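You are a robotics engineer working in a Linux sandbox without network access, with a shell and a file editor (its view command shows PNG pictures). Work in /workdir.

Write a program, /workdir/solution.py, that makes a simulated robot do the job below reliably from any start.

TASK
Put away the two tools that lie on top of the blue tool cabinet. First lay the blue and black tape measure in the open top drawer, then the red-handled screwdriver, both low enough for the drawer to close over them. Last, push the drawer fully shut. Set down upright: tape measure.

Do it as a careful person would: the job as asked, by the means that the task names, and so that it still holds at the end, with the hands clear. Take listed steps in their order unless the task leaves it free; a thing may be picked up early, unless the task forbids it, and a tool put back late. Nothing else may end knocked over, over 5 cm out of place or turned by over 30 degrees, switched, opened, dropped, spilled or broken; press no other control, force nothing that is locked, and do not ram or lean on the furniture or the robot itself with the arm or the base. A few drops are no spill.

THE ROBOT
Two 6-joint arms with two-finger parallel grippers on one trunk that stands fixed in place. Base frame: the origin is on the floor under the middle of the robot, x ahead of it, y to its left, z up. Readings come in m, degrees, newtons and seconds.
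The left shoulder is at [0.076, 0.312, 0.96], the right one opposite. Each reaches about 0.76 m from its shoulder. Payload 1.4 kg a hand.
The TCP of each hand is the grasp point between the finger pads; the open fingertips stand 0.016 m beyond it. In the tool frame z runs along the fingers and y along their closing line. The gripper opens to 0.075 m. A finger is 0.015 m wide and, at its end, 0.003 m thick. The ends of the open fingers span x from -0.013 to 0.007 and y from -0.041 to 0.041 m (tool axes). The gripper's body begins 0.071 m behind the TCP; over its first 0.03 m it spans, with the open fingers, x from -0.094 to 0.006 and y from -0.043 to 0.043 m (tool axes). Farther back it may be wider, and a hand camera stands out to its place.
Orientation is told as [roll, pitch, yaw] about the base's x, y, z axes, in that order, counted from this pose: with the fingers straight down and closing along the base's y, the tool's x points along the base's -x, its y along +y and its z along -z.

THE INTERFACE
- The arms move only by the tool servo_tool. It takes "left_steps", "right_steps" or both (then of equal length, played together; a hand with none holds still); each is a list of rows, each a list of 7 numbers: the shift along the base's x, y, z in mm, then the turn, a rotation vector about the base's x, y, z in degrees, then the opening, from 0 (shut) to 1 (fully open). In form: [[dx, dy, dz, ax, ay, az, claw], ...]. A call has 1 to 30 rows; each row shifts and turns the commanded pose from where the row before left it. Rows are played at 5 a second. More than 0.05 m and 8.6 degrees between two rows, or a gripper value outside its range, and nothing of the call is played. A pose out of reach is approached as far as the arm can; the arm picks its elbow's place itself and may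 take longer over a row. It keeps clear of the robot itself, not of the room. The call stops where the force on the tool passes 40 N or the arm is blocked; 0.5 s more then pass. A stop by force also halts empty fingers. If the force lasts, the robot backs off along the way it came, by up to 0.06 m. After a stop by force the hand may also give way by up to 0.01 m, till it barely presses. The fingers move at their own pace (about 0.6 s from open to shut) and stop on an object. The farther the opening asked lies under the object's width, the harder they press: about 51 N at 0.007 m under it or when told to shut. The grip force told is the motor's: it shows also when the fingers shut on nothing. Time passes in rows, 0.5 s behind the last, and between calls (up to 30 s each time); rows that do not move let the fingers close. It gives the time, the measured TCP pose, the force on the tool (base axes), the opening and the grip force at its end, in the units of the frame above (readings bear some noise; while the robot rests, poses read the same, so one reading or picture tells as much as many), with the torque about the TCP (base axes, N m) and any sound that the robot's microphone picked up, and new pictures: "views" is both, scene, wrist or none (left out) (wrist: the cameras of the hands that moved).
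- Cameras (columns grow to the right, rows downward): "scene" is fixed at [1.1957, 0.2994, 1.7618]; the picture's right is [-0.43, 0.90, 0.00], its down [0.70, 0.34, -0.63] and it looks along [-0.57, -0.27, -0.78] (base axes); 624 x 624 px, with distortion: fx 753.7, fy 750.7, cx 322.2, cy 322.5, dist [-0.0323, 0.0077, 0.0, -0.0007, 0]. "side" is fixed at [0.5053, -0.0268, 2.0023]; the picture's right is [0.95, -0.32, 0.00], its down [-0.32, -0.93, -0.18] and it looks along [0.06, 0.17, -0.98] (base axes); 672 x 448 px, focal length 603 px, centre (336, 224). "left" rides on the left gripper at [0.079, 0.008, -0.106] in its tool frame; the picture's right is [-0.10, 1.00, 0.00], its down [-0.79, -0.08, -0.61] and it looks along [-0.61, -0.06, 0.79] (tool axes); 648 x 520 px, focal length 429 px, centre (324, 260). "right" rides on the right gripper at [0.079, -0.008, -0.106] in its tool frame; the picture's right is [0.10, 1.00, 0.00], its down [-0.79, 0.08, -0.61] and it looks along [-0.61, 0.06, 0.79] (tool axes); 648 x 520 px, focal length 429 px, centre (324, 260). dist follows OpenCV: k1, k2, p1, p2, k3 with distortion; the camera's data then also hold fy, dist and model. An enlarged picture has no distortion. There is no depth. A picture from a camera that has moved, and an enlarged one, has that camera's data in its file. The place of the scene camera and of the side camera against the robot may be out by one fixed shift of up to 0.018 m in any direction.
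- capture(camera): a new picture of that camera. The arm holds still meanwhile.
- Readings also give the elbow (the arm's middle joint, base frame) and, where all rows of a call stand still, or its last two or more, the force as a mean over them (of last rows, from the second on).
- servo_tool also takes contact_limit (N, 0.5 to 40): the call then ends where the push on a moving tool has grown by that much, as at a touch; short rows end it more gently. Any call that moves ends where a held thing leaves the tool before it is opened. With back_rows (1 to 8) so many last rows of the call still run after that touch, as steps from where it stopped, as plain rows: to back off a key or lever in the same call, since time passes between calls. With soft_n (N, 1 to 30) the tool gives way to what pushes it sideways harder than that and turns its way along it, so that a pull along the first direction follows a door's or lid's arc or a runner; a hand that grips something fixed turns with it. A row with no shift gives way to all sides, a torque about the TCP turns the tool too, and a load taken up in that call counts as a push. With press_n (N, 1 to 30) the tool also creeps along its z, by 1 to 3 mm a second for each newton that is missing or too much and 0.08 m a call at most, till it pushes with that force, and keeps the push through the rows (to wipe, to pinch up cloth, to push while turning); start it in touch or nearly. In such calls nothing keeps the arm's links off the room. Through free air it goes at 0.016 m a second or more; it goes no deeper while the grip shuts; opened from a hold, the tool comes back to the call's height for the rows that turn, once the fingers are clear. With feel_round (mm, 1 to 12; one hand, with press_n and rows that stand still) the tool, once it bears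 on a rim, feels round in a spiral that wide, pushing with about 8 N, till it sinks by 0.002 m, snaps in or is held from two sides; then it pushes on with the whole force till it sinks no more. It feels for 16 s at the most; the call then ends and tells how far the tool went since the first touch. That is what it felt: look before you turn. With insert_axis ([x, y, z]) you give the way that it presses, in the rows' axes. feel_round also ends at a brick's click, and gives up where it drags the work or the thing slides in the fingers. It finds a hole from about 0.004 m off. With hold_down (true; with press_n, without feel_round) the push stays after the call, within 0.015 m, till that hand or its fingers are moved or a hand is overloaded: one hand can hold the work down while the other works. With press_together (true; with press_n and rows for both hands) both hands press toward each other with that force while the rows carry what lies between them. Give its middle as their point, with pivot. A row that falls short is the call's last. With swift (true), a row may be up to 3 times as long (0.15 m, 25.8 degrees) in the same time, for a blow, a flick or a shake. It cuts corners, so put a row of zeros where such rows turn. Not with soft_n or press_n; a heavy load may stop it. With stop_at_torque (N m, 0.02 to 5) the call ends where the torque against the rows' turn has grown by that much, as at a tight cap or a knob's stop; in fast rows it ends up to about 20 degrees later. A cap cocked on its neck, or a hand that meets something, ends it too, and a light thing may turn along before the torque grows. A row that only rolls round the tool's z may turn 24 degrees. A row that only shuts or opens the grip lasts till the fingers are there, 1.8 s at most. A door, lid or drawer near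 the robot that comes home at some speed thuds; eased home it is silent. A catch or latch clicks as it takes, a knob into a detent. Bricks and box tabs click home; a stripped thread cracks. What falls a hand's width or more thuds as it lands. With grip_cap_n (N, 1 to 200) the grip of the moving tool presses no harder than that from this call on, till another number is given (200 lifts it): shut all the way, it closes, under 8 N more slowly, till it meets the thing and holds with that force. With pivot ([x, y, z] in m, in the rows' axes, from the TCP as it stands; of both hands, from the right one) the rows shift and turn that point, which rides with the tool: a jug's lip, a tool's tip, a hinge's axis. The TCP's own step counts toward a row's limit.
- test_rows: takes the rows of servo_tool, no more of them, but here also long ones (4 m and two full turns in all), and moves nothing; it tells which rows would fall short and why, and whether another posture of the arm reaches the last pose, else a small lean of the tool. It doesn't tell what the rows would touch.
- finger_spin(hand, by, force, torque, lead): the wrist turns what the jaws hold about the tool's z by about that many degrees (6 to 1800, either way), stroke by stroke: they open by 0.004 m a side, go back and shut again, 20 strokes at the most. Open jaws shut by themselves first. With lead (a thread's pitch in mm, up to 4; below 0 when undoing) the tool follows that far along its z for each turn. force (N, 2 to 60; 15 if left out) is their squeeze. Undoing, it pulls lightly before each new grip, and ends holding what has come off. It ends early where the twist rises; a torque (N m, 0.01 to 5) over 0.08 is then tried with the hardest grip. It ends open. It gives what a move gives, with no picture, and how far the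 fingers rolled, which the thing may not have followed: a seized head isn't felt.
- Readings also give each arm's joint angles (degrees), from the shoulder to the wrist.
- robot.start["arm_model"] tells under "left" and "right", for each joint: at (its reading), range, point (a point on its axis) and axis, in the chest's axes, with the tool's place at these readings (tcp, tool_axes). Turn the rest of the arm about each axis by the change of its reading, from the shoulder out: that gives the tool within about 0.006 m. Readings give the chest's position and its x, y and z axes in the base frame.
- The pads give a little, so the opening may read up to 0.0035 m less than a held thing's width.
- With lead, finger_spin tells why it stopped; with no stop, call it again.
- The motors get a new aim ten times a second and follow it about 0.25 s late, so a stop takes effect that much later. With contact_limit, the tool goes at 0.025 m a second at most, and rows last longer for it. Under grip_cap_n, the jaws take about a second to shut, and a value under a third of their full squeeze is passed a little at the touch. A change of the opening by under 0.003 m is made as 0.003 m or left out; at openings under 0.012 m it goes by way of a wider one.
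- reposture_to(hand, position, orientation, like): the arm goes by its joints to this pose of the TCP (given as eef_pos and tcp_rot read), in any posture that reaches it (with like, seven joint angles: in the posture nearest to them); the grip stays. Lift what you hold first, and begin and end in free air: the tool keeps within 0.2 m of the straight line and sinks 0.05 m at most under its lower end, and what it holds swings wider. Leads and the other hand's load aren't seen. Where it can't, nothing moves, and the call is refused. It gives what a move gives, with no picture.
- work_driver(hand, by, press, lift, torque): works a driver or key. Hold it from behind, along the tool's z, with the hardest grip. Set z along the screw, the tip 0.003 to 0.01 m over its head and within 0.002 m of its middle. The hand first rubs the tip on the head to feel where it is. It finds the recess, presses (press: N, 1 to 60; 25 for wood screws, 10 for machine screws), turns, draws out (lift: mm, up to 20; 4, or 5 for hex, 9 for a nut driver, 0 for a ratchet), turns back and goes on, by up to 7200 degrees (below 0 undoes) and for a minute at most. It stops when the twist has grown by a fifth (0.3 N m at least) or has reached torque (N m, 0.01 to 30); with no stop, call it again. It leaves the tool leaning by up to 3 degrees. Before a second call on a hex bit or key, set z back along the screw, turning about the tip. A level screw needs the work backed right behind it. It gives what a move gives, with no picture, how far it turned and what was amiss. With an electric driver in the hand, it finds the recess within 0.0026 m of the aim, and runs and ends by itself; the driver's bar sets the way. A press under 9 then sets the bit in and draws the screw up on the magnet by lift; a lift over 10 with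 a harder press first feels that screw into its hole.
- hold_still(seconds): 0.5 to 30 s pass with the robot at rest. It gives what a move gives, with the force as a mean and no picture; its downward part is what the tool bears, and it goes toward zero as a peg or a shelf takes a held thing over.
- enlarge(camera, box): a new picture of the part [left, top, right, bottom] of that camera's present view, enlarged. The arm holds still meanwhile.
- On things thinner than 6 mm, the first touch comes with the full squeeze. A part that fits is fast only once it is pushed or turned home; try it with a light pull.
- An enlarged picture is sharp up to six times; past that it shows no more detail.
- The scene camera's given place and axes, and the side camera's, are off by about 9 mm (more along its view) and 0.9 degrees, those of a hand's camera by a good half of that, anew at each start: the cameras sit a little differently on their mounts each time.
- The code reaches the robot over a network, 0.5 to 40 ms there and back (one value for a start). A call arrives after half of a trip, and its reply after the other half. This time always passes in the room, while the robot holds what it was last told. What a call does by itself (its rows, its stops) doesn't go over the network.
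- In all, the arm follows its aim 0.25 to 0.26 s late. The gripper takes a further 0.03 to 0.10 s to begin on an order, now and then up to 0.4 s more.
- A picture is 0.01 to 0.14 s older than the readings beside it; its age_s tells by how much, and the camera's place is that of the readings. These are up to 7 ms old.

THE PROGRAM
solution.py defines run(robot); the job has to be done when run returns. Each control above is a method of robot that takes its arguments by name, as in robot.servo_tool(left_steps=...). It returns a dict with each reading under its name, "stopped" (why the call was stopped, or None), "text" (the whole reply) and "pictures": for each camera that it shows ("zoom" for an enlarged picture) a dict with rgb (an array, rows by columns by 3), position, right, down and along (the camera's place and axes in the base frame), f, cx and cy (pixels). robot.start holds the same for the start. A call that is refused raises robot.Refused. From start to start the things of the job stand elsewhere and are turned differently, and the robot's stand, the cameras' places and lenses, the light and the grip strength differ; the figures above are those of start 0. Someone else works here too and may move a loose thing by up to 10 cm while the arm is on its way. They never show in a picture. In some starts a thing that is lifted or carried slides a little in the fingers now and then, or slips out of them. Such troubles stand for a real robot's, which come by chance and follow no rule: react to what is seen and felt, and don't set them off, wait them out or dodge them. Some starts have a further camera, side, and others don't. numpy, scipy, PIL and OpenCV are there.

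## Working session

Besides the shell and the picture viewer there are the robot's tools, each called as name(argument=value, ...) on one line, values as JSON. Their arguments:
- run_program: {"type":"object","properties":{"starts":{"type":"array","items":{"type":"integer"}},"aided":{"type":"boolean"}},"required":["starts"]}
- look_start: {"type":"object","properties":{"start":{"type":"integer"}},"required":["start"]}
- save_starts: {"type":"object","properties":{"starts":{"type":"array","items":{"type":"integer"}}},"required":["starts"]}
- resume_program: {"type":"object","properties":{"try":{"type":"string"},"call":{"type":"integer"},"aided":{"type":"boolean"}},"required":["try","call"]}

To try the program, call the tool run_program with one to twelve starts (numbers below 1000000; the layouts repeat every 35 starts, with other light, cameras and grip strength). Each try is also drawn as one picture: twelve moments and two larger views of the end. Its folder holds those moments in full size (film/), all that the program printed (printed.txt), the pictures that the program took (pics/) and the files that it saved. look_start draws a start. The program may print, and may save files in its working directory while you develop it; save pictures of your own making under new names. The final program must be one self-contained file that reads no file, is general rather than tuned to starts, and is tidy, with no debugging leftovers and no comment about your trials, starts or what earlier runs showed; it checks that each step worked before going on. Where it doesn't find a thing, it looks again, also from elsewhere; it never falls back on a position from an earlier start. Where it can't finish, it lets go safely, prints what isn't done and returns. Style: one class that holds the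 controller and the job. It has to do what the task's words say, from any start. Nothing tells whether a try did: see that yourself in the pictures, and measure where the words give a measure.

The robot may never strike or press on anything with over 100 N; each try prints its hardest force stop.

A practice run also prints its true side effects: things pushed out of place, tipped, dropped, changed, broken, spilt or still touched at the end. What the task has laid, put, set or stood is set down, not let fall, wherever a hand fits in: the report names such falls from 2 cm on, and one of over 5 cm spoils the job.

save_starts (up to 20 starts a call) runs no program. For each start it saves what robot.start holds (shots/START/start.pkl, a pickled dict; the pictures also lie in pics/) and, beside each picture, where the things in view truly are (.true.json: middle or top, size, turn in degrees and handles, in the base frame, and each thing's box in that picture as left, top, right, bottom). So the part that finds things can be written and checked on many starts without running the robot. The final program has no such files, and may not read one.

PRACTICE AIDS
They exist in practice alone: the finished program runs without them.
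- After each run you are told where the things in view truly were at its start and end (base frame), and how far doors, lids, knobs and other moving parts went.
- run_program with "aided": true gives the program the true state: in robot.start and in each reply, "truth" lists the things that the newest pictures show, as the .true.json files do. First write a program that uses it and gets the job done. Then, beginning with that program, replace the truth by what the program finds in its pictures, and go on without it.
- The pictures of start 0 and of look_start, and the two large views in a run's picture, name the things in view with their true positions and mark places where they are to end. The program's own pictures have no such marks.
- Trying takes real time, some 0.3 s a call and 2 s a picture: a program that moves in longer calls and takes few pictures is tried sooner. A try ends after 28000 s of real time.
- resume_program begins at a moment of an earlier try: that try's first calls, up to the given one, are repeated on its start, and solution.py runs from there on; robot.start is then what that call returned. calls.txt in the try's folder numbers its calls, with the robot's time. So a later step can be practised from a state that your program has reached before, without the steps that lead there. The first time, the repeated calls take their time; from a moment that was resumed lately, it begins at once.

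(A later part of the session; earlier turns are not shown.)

run_program(starts=[0,3,14,17], aided=true)

```text
start 0: the program ran to its end; ended at 309 s after 220 calls; force stops 0; side effects: tape measure was let fall 4 cm into its place; picture: runs/012_start0/film.png
truly, at the start (base frame, m): tape measure middle [0.545, 0.239, 0.993], turned 145.0 degrees; top tool cabinet drawer inside top [0.65, 0.051, 0.852], turned 0.0 degrees; cross screwdriver middle [0.82, 0.252, 0.975], turned -18.0 degrees; top tool cabinet drawer middle [0.65, -0.039, 0.872], slid to 0.3 (shut 0.0, open 0.375); pencil middle [0.498, -0.107, 0.856], turned 0.0 degrees; ruler middle [0.576, 0.008, 0.854], turned 16.0 degrees; hex key middle [0.476, 0.155, 0.855], turned 5.0 degrees
truly, at the end (base frame, m): tape measure middle [0.482, 0.372, 0.886], turned 180.0 degrees; cross screwdriver middle [0.508, 0.28, 0.87], turned 0.0 degrees; top tool cabinet drawer middle [0.65, 0.261, 0.872], slid to -0.0 (shut 0.0, open 0.375); pencil middle [0.498, 0.195, 0.856], turned 0.0 degrees; hex key middle [0.476, 0.456, 0.855], turned 5.0 degrees; ruler middle [0.576, 0.306, 0.854], turned 13.0 degrees; second tool cabinet drawer middle [0.65, 0.261, 0.779], slid to 0.0 (shut 0.0, open 0.375)
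truly, parts that move: top tool cabinet drawer slides from 0 (shut) to 375 (open) mm: 300 at the start, -0 to 300 on the way, -0 at the end; second tool cabinet drawer slides from 0 (shut) to 375 (open) mm: 0 at the start, 0 to 0 on the way, 0 at the end; third tool cabinet drawer slides from 0 (shut) to 375 (open) mm: 0 at the start, 0 to 0 on the way, 0 at the end; fourth tool cabinet drawer slides from 0 (shut) to 375 (open) mm: 0 at the start, 0 to 0 on the way, 0 at the end
Trying again, as the tape measure has slipped out of the fingers.
Trying again, as the ruler has slipped out of the fingers.
Both tools are in the drawer, and it is shut.

start 3: the program ran to its end; ended at 222 s after 155 calls; force stops 0; side effects: none; picture: runs/012_start3/film.png
truly, at the start (base frame, m): tape measure middle [0.37, 0.512, 0.993], turned 151.0 degrees; top tool cabinet drawer inside top [0.6, 0.351, 0.852], turned 0.0 degrees; cross screwdriver middle [0.584, 0.567, 0.975], turned -153.0 degrees; top tool cabinet drawer middle [0.6, 0.261, 0.872], slid to 0.3 (shut 0.0, open 0.375); hex key middle [0.426, 0.455, 0.855], turned 5.0 degrees
truly, at the end (base frame, m): tape measure middle [0.612, 0.513, 0.886], turned 158.0 degrees; cross screwdriver middle [0.451, 0.557, 0.867], turned -178.0 degrees; top tool cabinet drawer middle [0.6, 0.561, 0.872], slid to -0.0 (shut 0.0, open 0.375); pencil middle [0.448, 0.496, 0.856], turned 0.0 degrees; ruler middle [0.529, 0.614, 0.854], turned 14.0 degrees
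truly, parts that move: top tool cabinet drawer slides from 0 (shut) to 375 (open) mm: 300 at the start, -0 to 300 on the way, -0 at the end
Both tools are in the drawer, and it is shut.

start 14: the program ran to its end; ended at 142 s after 110 calls; force stops 0; side effects: ruler was pushed out of place; ruler was dropped, not set down; picture: runs/012_start14/film.png
truly, at the start (base frame, m): tape measure middle [0.57, 0.16, 0.993], turned 45.0 degrees; top tool cabinet drawer inside top [0.602, -0.105, 0.852], turned -45.0 degrees; cross screwdriver middle [0.757, -0.021, 0.975], turned -48.0 degrees; top tool cabinet drawer middle [0.538, -0.169, 0.872], slid to 0.3 (shut 0.0, open 0.375); pencil middle [0.383, -0.11, 0.856], turned -45.0 degrees; hex key middle [0.552, 0.091, 0.855], turned -40.0 degrees; ruler middle [0.519, -0.083, 0.854], turned -29.0 degrees
truly, at the end (base frame, m): tape measure middle [0.463, 0.043, 0.886], turned -47.0 degrees; top tool cabinet drawer inside top [0.602, -0.105, 0.852], turned -45.0 degrees; cross screwdriver middle [0.754, 0.064, 0.975], turned -82.0 degrees; top tool cabinet drawer middle [0.538, -0.169, 0.872], slid to 0.3 (shut 0.0, open 0.375); ruler middle [0.702, 0.06, 0.969], turned -39.0 degrees; hex key middle [0.552, 0.091, 0.855], turned -40.0 degrees; pencil middle [0.383, -0.11, 0.856], turned -45.0 degrees; second tool cabinet drawer middle [0.75, 0.043, 0.779], slid to 0.0 (shut 0.0, open 0.375)
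truly, parts that move: top tool cabinet drawer slides from 0 (shut) to 375 (open) mm: 300 at the start, 300 to 300 on the way, 300 at the end; second tool cabinet drawer slides from 0 (shut) to 375 (open) mm: 0 at the start, 0 to 0 on the way, 0 at the end; third tool cabinet drawer slides from 0 (shut) to 375 (open) mm: 0 at the start, 0 to 0 on the way, 0 at the end; fourth tool cabinet drawer slides from 0 (shut) to 375 (open) mm: 0 at the start, 0 to 0 on the way, 0 at the end
Trying again, as the ruler has slipped out of the fingers.
Trying again, as the ruler cannot be grasped where it lies.
Trying again, as the ruler cannot be grasped where it lies.
Trying again, as the ruler cannot be grasped where it lies.
Trying again, as the ruler cannot be grasped where it lies.
Trying again, as the ruler cannot be grasped where it lies.
Not finished, as the ruler cannot be grasped where it lies.

start 17: the program ran to its end; ended at 245 s after 183 calls; force stops 0; side effects: ruler was pushed out of place; ruler was dropped, not set down; picture: runs/012_start17/film.png
truly, at the start (base frame, m): tape measure middle [0.817, 0.306, 0.993], turned -131.0 degrees; top tool cabinet drawer inside top [0.672, 0.036, 0.852], turned -45.0 degrees; cross screwdriver middle [0.918, 0.112, 0.975], turned -43.0 degrees; top tool cabinet drawer middle [0.609, -0.027, 0.872], slid to 0.3 (shut 0.0, open 0.375); pencil middle [0.454, 0.032, 0.856], turned -45.0 degrees; hex key middle [0.623, 0.232, 0.855], turned -40.0 degrees; ruler middle [0.59, 0.058, 0.854], turned -29.0 degrees
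truly, at the end (base frame, m): tape measure middle [0.554, -0.001, 0.886], turned 135.0 degrees; top tool cabinet drawer inside top [0.672, 0.036, 0.852], turned -45.0 degrees; cross screwdriver middle [0.897, 0.093, 0.972], turned -10.0 degrees; top tool cabinet drawer middle [0.609, -0.027, 0.872], slid to 0.3 (shut 0.0, open 0.375); pencil middle [0.454, 0.032, 0.856], turned -45.0 degrees; ruler middle [0.712, -0.1, 0.854], turned -43.0 degrees; hex key middle [0.623, 0.232, 0.855], turned -40.0 degrees
truly, parts that move: top tool cabinet drawer slides from 0 (shut) to 375 (open) mm: 300 at the start, 300 to 300 on the way, 300 at the end; third tool cabinet drawer slides from 0 (shut) to 375 (open) mm: 0 at the start, 0 to 0 on the way, 0 at the end; fourth tool cabinet drawer slides from 0 (shut) to 375 (open) mm: 0 at the start, 0 to 0 on the way, 0 at the end
Trying again, as the ruler has slipped out of the fingers.
Trying again, as the ruler cannot be grasped where it lies.
Trying again, as the ruler cannot be grasped where it lies.
Trying again, as the ruler cannot be grasped where it lies.
Trying again, as the ruler cannot be grasped where it lies.
Trying again, as the ruler cannot be grasped where it lies.
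Not finished, as the ruler cannot be grasped where it lies.
```

```bash
cd /workdir && ls && wc -l parts/* dev/*.py && ls runs | tail -20
```

```text
dev
parts
pics
runs
shots
solution.py
start0
view
   231 parts/p1_geometry.py
   284 parts/p2_vision.py
   167 parts/p3_things.py
   169 parts/p4_plans.py
   341 parts/p5_job.py
   362 parts/p6_job.py
    90 dev/base.py
    20 dev/calib.py
    35 dev/calib2.py
    43 dev/calib3.py
    18 dev/data.py
    25 dev/e2.py
    12 dev/e3.py
    16 dev/e4.py
    25 dev/e5.py
    31 dev/e6.py
    17 dev/fake.py
   108 dev/fitdims.py
     4 dev/lib.py
     9 dev/list.py
    39 dev/log.py
    14 dev/mont.py
    13 dev/reach.py
    12 dev/sheet.py
    18 dev/show.py
    25 dev/t.py
    16 dev/t_cab.py
    24 dev/t_map.py
    16 dev/t_plan.py
    20 dev/t_rake.py
    16 dev/t_things.py
    25 dev/tools.py
  2245 total
002_start15
003_start12
004_start12
005_start12
006_start12
007_start12
008_start0
008_start12
008_start16
008_start2
008_start5
009_start12
009_start7
010_start7
011_start0
011_start12
012_start0
012_start14
012_start17
012_start3
```

```bash
cd /workdir && cat parts/p1_geometry.py
```

```text
"""Put the tape measure and the screwdriver away in the tool cabinet, then shut its drawer.

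Lengths are in metres and angles in degrees; poses are 4 x 4 matrices. Things, cameras and plans
live in the cabinet's frame: its origin is on the floor under the middle of the cabinet's front,
x runs along the front and y into the cabinet.

A thing that lies too far away to be grasped is first drawn nearer with the ruler from the drawer,
and the ruler is laid back where it was.
"""
import cv2
import numpy as np
from scipy.optimize import least_squares
from scipy.sparse.csgraph import shortest_path
from scipy.spatial.transform import Rotation

# ---------------------------------------------------------------- poses

X, Y, Z = 0, 1, 2


def turn(axis, degrees):
    """Rotations about one axis, for any array of angles."""
    angle = np.radians(np.asarray(degrees, float))
    pose = np.tile(np.eye(4), angle.shape + (1, 1))
    i, j = (axis + 1) % 3, (axis + 2) % 3
    pose[..., i, i] = pose[..., j, j] = np.cos(angle)
    pose[..., j, i] = np.sin(angle)
    pose[..., i, j] = -np.sin(angle)
    return pose


def shift(x, y, z):
    """Translations, for any arrays of coordinates."""
    offset = np.stack(np.broadcast_arrays(x, y, z), -1)
    pose = np.tile(np.eye(4), offset.shape[:-1] + (1, 1))
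    pose[..., :3, 3] = offset
    return pose


def nudge(step):
    """Poses from six numbers each: a rotation vector in radians, then a translation."""
    step = np.asarray(step, float)
    pose = shift(step[..., 3], step[..., 4], step[..., 5])
    rotation = Rotation.from_rotvec(step[..., :3].reshape(-1, 3)).as_matrix()
    pose[..., :3, :3] = rotation.reshape(pose[..., :3, :3].shape)
    return pose


def difference(pose, start):
    """The rotation vector and the translation that lead from start to pose, in their parent's axes."""
    rotation = Rotation.from_matrix(pose[:3, :3] @ start[:3, :3].T).as_rotvec()
    return np.r_[rotation, pose[:3, 3] - start[:3, 3]]


def advance(start, step):
    """The inverse of difference: start, turned about its own origin and shifted."""
    pose = nudge(step)
    pose[..., :3, :3] = pose[..., :3, :3] @ start[:3, :3]
    pose[..., :3, 3] += start[:3, 3]
    return pose


def inverse(pose):
    return np.linalg.inv(pose)


def carry(pose, points):
    """The points (n, 3), taken along by each of the poses."""
    return np.asarray(points, float) @ np.swapaxes(pose[..., :3, :3], -1, -2) + pose[..., None, :3, 3]


def flat(place, height=0.0):
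    """Poses from places (x, y, heading) on a level surface."""
    place = np.asarray(place, float)
    return shift(place[..., 0], place[..., 1], height) @ turn(Z, place[..., 2])


def place_of(pose):
    heading = np.degrees(np.arctan2(pose[..., 1, 0], pose[..., 0, 0]))
    return np.stack([pose[..., 0, 3], pose[..., 1, 3], heading], -1)


def wrap(degrees, period=360):
    return (degrees + period / 2) % period - period / 2


def grid(*axes):
    """Every combination of the axes' values, as one flat array per axis."""
    return [values.ravel() for values in np.meshgrid(*axes, indexing='ij')]


def beads(start, end, count):
    """Spheres (x, y, z, radius) evenly spaced from one to another."""
    return np.linspace(start, end, count)


# ---------------------------------------------------------------- the arms

HANDS = ('left', 'right')
MIRROR = {'left': -1, 'right': 1}
YAW_AXIS = {'left': np.array([0.06, 0.3, 0.96]), 'right': np.array([0.06, -0.3, 0.96])}
SHOULDER, UPPER_ARM, FOREARM, WRIST, CRANK = 0.02, 0.264, 0.2523, 0.074, 13.76
TOOL = np.array([0.044, 0.0, 0.1663])
JOINT_LOW = np.array([-140, -80, 2, -88, 10, -118.0])
JOINT_HIGH = np.array([140, 110, 160, 89, 170, 118.0])
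FRICTION = np.array([0.22, 0.5, 0.47, 0.33, 0.27, 0.32])  # by how much each joint trails its command
DOWN = turn(Y, 180)
OPEN = 0.075
FINGERTIP = np.array([0.002, 0.0, 0.016])


def links(hand, joints):
    """The poses of the upper arm, forearm, wrist and tool in the base frame."""
    q, mirror = np.moveaxis(np.asarray(joints, float), -1, 0), MIRROR[hand]
    upper = shift(*YAW_AXIS[hand]) @ turn(Z, mirror * q[0]) @ shift(SHOULDER, 0, 0) @ turn(Y, q[1])
    fore = upper @ shift(0, 0, UPPER_ARM) @ turn(Y, q[2] - CRANK)
    wrist = fore @ shift(0, 0, FOREARM) @ turn(Y, q[3] + CRANK) @ shift(0, 0, WRIST)
    tool = wrist @ turn(X, mirror * (q[4] - 90)) @ turn(Z, mirror * q[5]) @ shift(*TOOL)
    return upper, fore, wrist, tool


def joints_for(hand, tool, offset=0.0):
    """Joint angles for tool poses in the base frame, and their margin to the limits and to full stretch."""
    mirror = MIRROR[hand]
    wrist = carry(tool, [-TOOL])[..., 0, :] - YAW_AXIS[hand]
    azimuth = np.degrees(np.arctan2(wrist[..., 1], wrist[..., 0]))
    local = turn(Z, -azimuth) @ tool
    pitch = np.degrees(np.arctan2(local[..., 0, 2], local[..., 2, 2])) % 360
    local = turn(Y, -pitch) @ local
    yaw = np.degrees(np.arctan2(-local[..., 1, 2], local[..., 2, 2]))
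    roll = np.degrees(np.arctan2(-local[..., 0, 1], local[..., 0, 0]))
    out = np.hypot(wrist[..., 0], wrist[..., 1]) - SHOULDER - WRIST * np.sin(np.radians(pitch))
    up = wrist[..., 2] - WRIST * np.cos(np.radians(pitch))
    cosine = (out ** 2 + up ** 2 - UPPER_ARM ** 2 - FOREARM ** 2) / (2 * UPPER_ARM * FOREARM)
    bend = np.arccos(np.clip(cosine, -1, 1))
    lag = np.arctan2(FOREARM * np.sin(bend), UPPER_ARM + FOREARM * np.cos(bend))
    shoulder, elbow = np.degrees(np.arctan2(out, up) - lag), np.degrees(bend) + CRANK
    joints = np.stack([mirror * azimuth, shoulder, elbow, pitch - shoulder - elbow,
                       90 + mirror * yaw, mirror * roll], -1)
    stretch = np.where(cosine < 1, (np.degrees(bend) - 10) / 2, -5 - 100 * (cosine - 1))
    limits = np.minimum(joints - offset - JOINT_LOW, JOINT_HIGH - joints + offset).min(-1)
    return joints, np.minimum(limits, stretch)


def gripper_parts(hand, gap):
    """Spheres in the tool's frame: one finger, the other, the body, the motors and the camera."""
    finger = np.vstack([beads((0.001, 0.0015, 0.014, 0.002), (-0.002, 0.004, -0.012, 0.005), 4),
                        beads((-0.003, 0.007, -0.026, 0.007), (-0.008, 0.012, -0.058, 0.012), 3),
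                        beads((-0.008, 0.0015, 0.014, 0.002), (-0.055, 0.008, -0.042, 0.008), 5),
                        beads((-0.04, 0.012, -0.058, 0.012), (-0.09, 0.008, -0.062, 0.012), 3)])
    finger[:, 1] += gap / 2
    body = np.vstack([beads((-0.008, y, -0.079, 0.015), (-0.08, y, -0.079, 0.015), 4) for y in (-0.029, 0, 0.029)])
    motors = beads((-0.044, 0, -0.105, 0.031), (-0.044, 0, -0.165, 0.032), 3)
    side = -0.008 * MIRROR[hand]
    camera = np.vstack([beads((-0.005, 0, -0.121, 0.006), (0.065, side, -0.121, 0.006), 6),
                        [(0.0865, side, -0.119, 0.018)]])
    return [finger, finger * [1, -1, 1, 1], body, motors, camera]


TRUNK = np.array([[(-0.15, -0.40, 0.80), (0.135, 0.40, 0.89)], [(-0.12, -0.06, 0.80), (0.06, 0.06, 2.0)],
                  [(0.02, 0.26, 0.89), (0.10, 0.34, 0.98)], [(0.02, -0.34, 0.89), (0.10, -0.26, 0.98)]])
LINK_BOXES = [[[(-0.04, -0.04, 0), (0.04, 0.04, 0.3)]], [[(-0.085, -0.04, -0.04), (0.04, 0.04, 0.29)]],
              [[(-0.1, -0.04, -0.08), (0.04, 0.04, 0.04)]], [[(-0.105, -0.062, -0.19), (0.105, 0.062, 0.017)]]]
ARM_PARTS = [beads((0, 0, 0.14, 0.04), (0, 0, UPPER_ARM, 0.042), 3),
             beads((-0.05, 0, 0.05, 0.038), (0, 0, FOREARM, 0.038), 6),
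             np.array([(-0.062, 0, 0, 0.039), (-0.02, 0, -0.04, 0.036)])]


def moved_spheres(pose, spheres):
    centres = carry(pose, spheres[:, :3])
    return np.concatenate([centres, np.broadcast_to(spheres[:, 3:], centres.shape[:-1] + (1,))], -1)


def arm_parts(hand, joints, gap, base):
    """The spheres of the gripper's and the arm's parts; base is the robot's pose in the wanted frame."""
    *arm, tool = links(hand, joints)
    return ([moved_spheres(base @ tool, part) for part in gripper_parts(hand, gap)]
            + [moved_spheres(base @ link, part) for link, part in zip(arm, ARM_PARTS)])


def gaps(spheres, obstacles):
    """The distance from each sphere to the nearest obstacle, each a pose with its boxes (n, 2, 3)."""
    listed = spheres.reshape(-1, 4)
    nearest = np.full(len(listed), 9.0, np.float32)
    for pose, boxes in obstacles:
        centres = carry(inverse(pose), listed[:, :3]).T.astype(np.float32, order='C')
        for low, high in np.asarray(boxes, np.float32)[..., None]:
            beyond = np.maximum(low - centres, centres - high)
            outside = np.sqrt((np.maximum(beyond, 0) ** 2).sum(0))
            nearest = np.minimum(nearest, outside + np.minimum(beyond.max(0), 0))
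    return (nearest - listed[:, 3]).reshape(spheres.shape[:-1])


# ---------------------------------------------------------------- the cabinet

TOP, RIM, FLOOR = 0.96, 0.967, 0.852
HALF_WIDTH, DEPTH, RIM_WIDTH = 0.34, 0.46, 0.009
DRAWER_HALF_WIDTH, DRAWER_INSIDE, DRAWER_TRAVEL = 0.3, 0.018, 0.375
PULL_FRONT, PULL_HEIGHT = -0.037, 0.912
OTHER, BLUE, MIXED = 0, 1, 2


def cabinet_boxes(opening):
    """The cabinet as boxes (n, 2, 3), with the drawer drawn out that far, and how each box looks."""
    a, t, d, s = HALF_WIDTH, RIM_WIDTH, DRAWER_HALF_WIDTH, opening
    below = TOP - 1e-4
    parts = [((-a, 0, 0.95), (a, t, RIM), BLUE),
             ((-a, DEPTH - t, 0.95), (a, DEPTH, RIM), BLUE),
             ((-a, 0, 0.9285), (a, DEPTH, below), BLUE),
             ((-a, DEPTH - t, 0.2), (a, DEPTH, below), BLUE),
             ((t - a, t, 0.955), (a - t, DEPTH - t, TOP), OTHER),
             ((-0.3145, 0.0017 - s, 0.845), (0.3145, 0.016 - s, 0.925), BLUE),
             ((-0.292, PULL_FRONT - s, 0.902), (0.292, 0.0017 - s, 0.923), OTHER),
             ((-d, 0.016 - s, 0.846), (d, 0.422 - s, FLOOR), OTHER),
             ((-d, 0.0159 - s, 0.846), (d, DRAWER_INSIDE - s, 0.908), OTHER),
             ((-d, 0.03, 0.84), (d, DEPTH - t, 0.9285), OTHER),
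             ((-0.317, PULL_FRONT, 0.2), (0.317, 0.03, 0.84), MIXED)]
    for side in (-1, 1):
        parts += [((side * a, 0, 0.95), (side * (a - t), DEPTH, RIM), BLUE),
                  ((side * a, 0, 0.2), (side * 0.317, DEPTH, below), BLUE),
                  ((side * d, 0.016 - s, 0.846), (side * 0.303, 0.422 - s, 0.908), OTHER),
                  ((side * 0.303, 0.016 - s, 0.846), (side * 0.316, 0.422 - s, 0.89), MIXED)]
    return np.sort([part[:2] for part in parts], axis=1), np.array([part[2] for part in parts])


def room_boxes(opening):
    """What the arms have to keep clear of: first the surfaces that things lie on, then the rest and the wall."""
    boxes, _ = cabinet_boxes(opening)
    body = [(-HALF_WIDTH, 0, 0), (HALF_WIDTH, DEPTH, TOP - 0.025)]
    wall = [(-2, DEPTH + 0.02, 0), (2, 1, 2)]
    return boxes[[2, 7]], np.vstack([boxes[[0, 1, 5, 6, 10, 11, 13, 14, 15, 17, 18]], [body, wall]])
```

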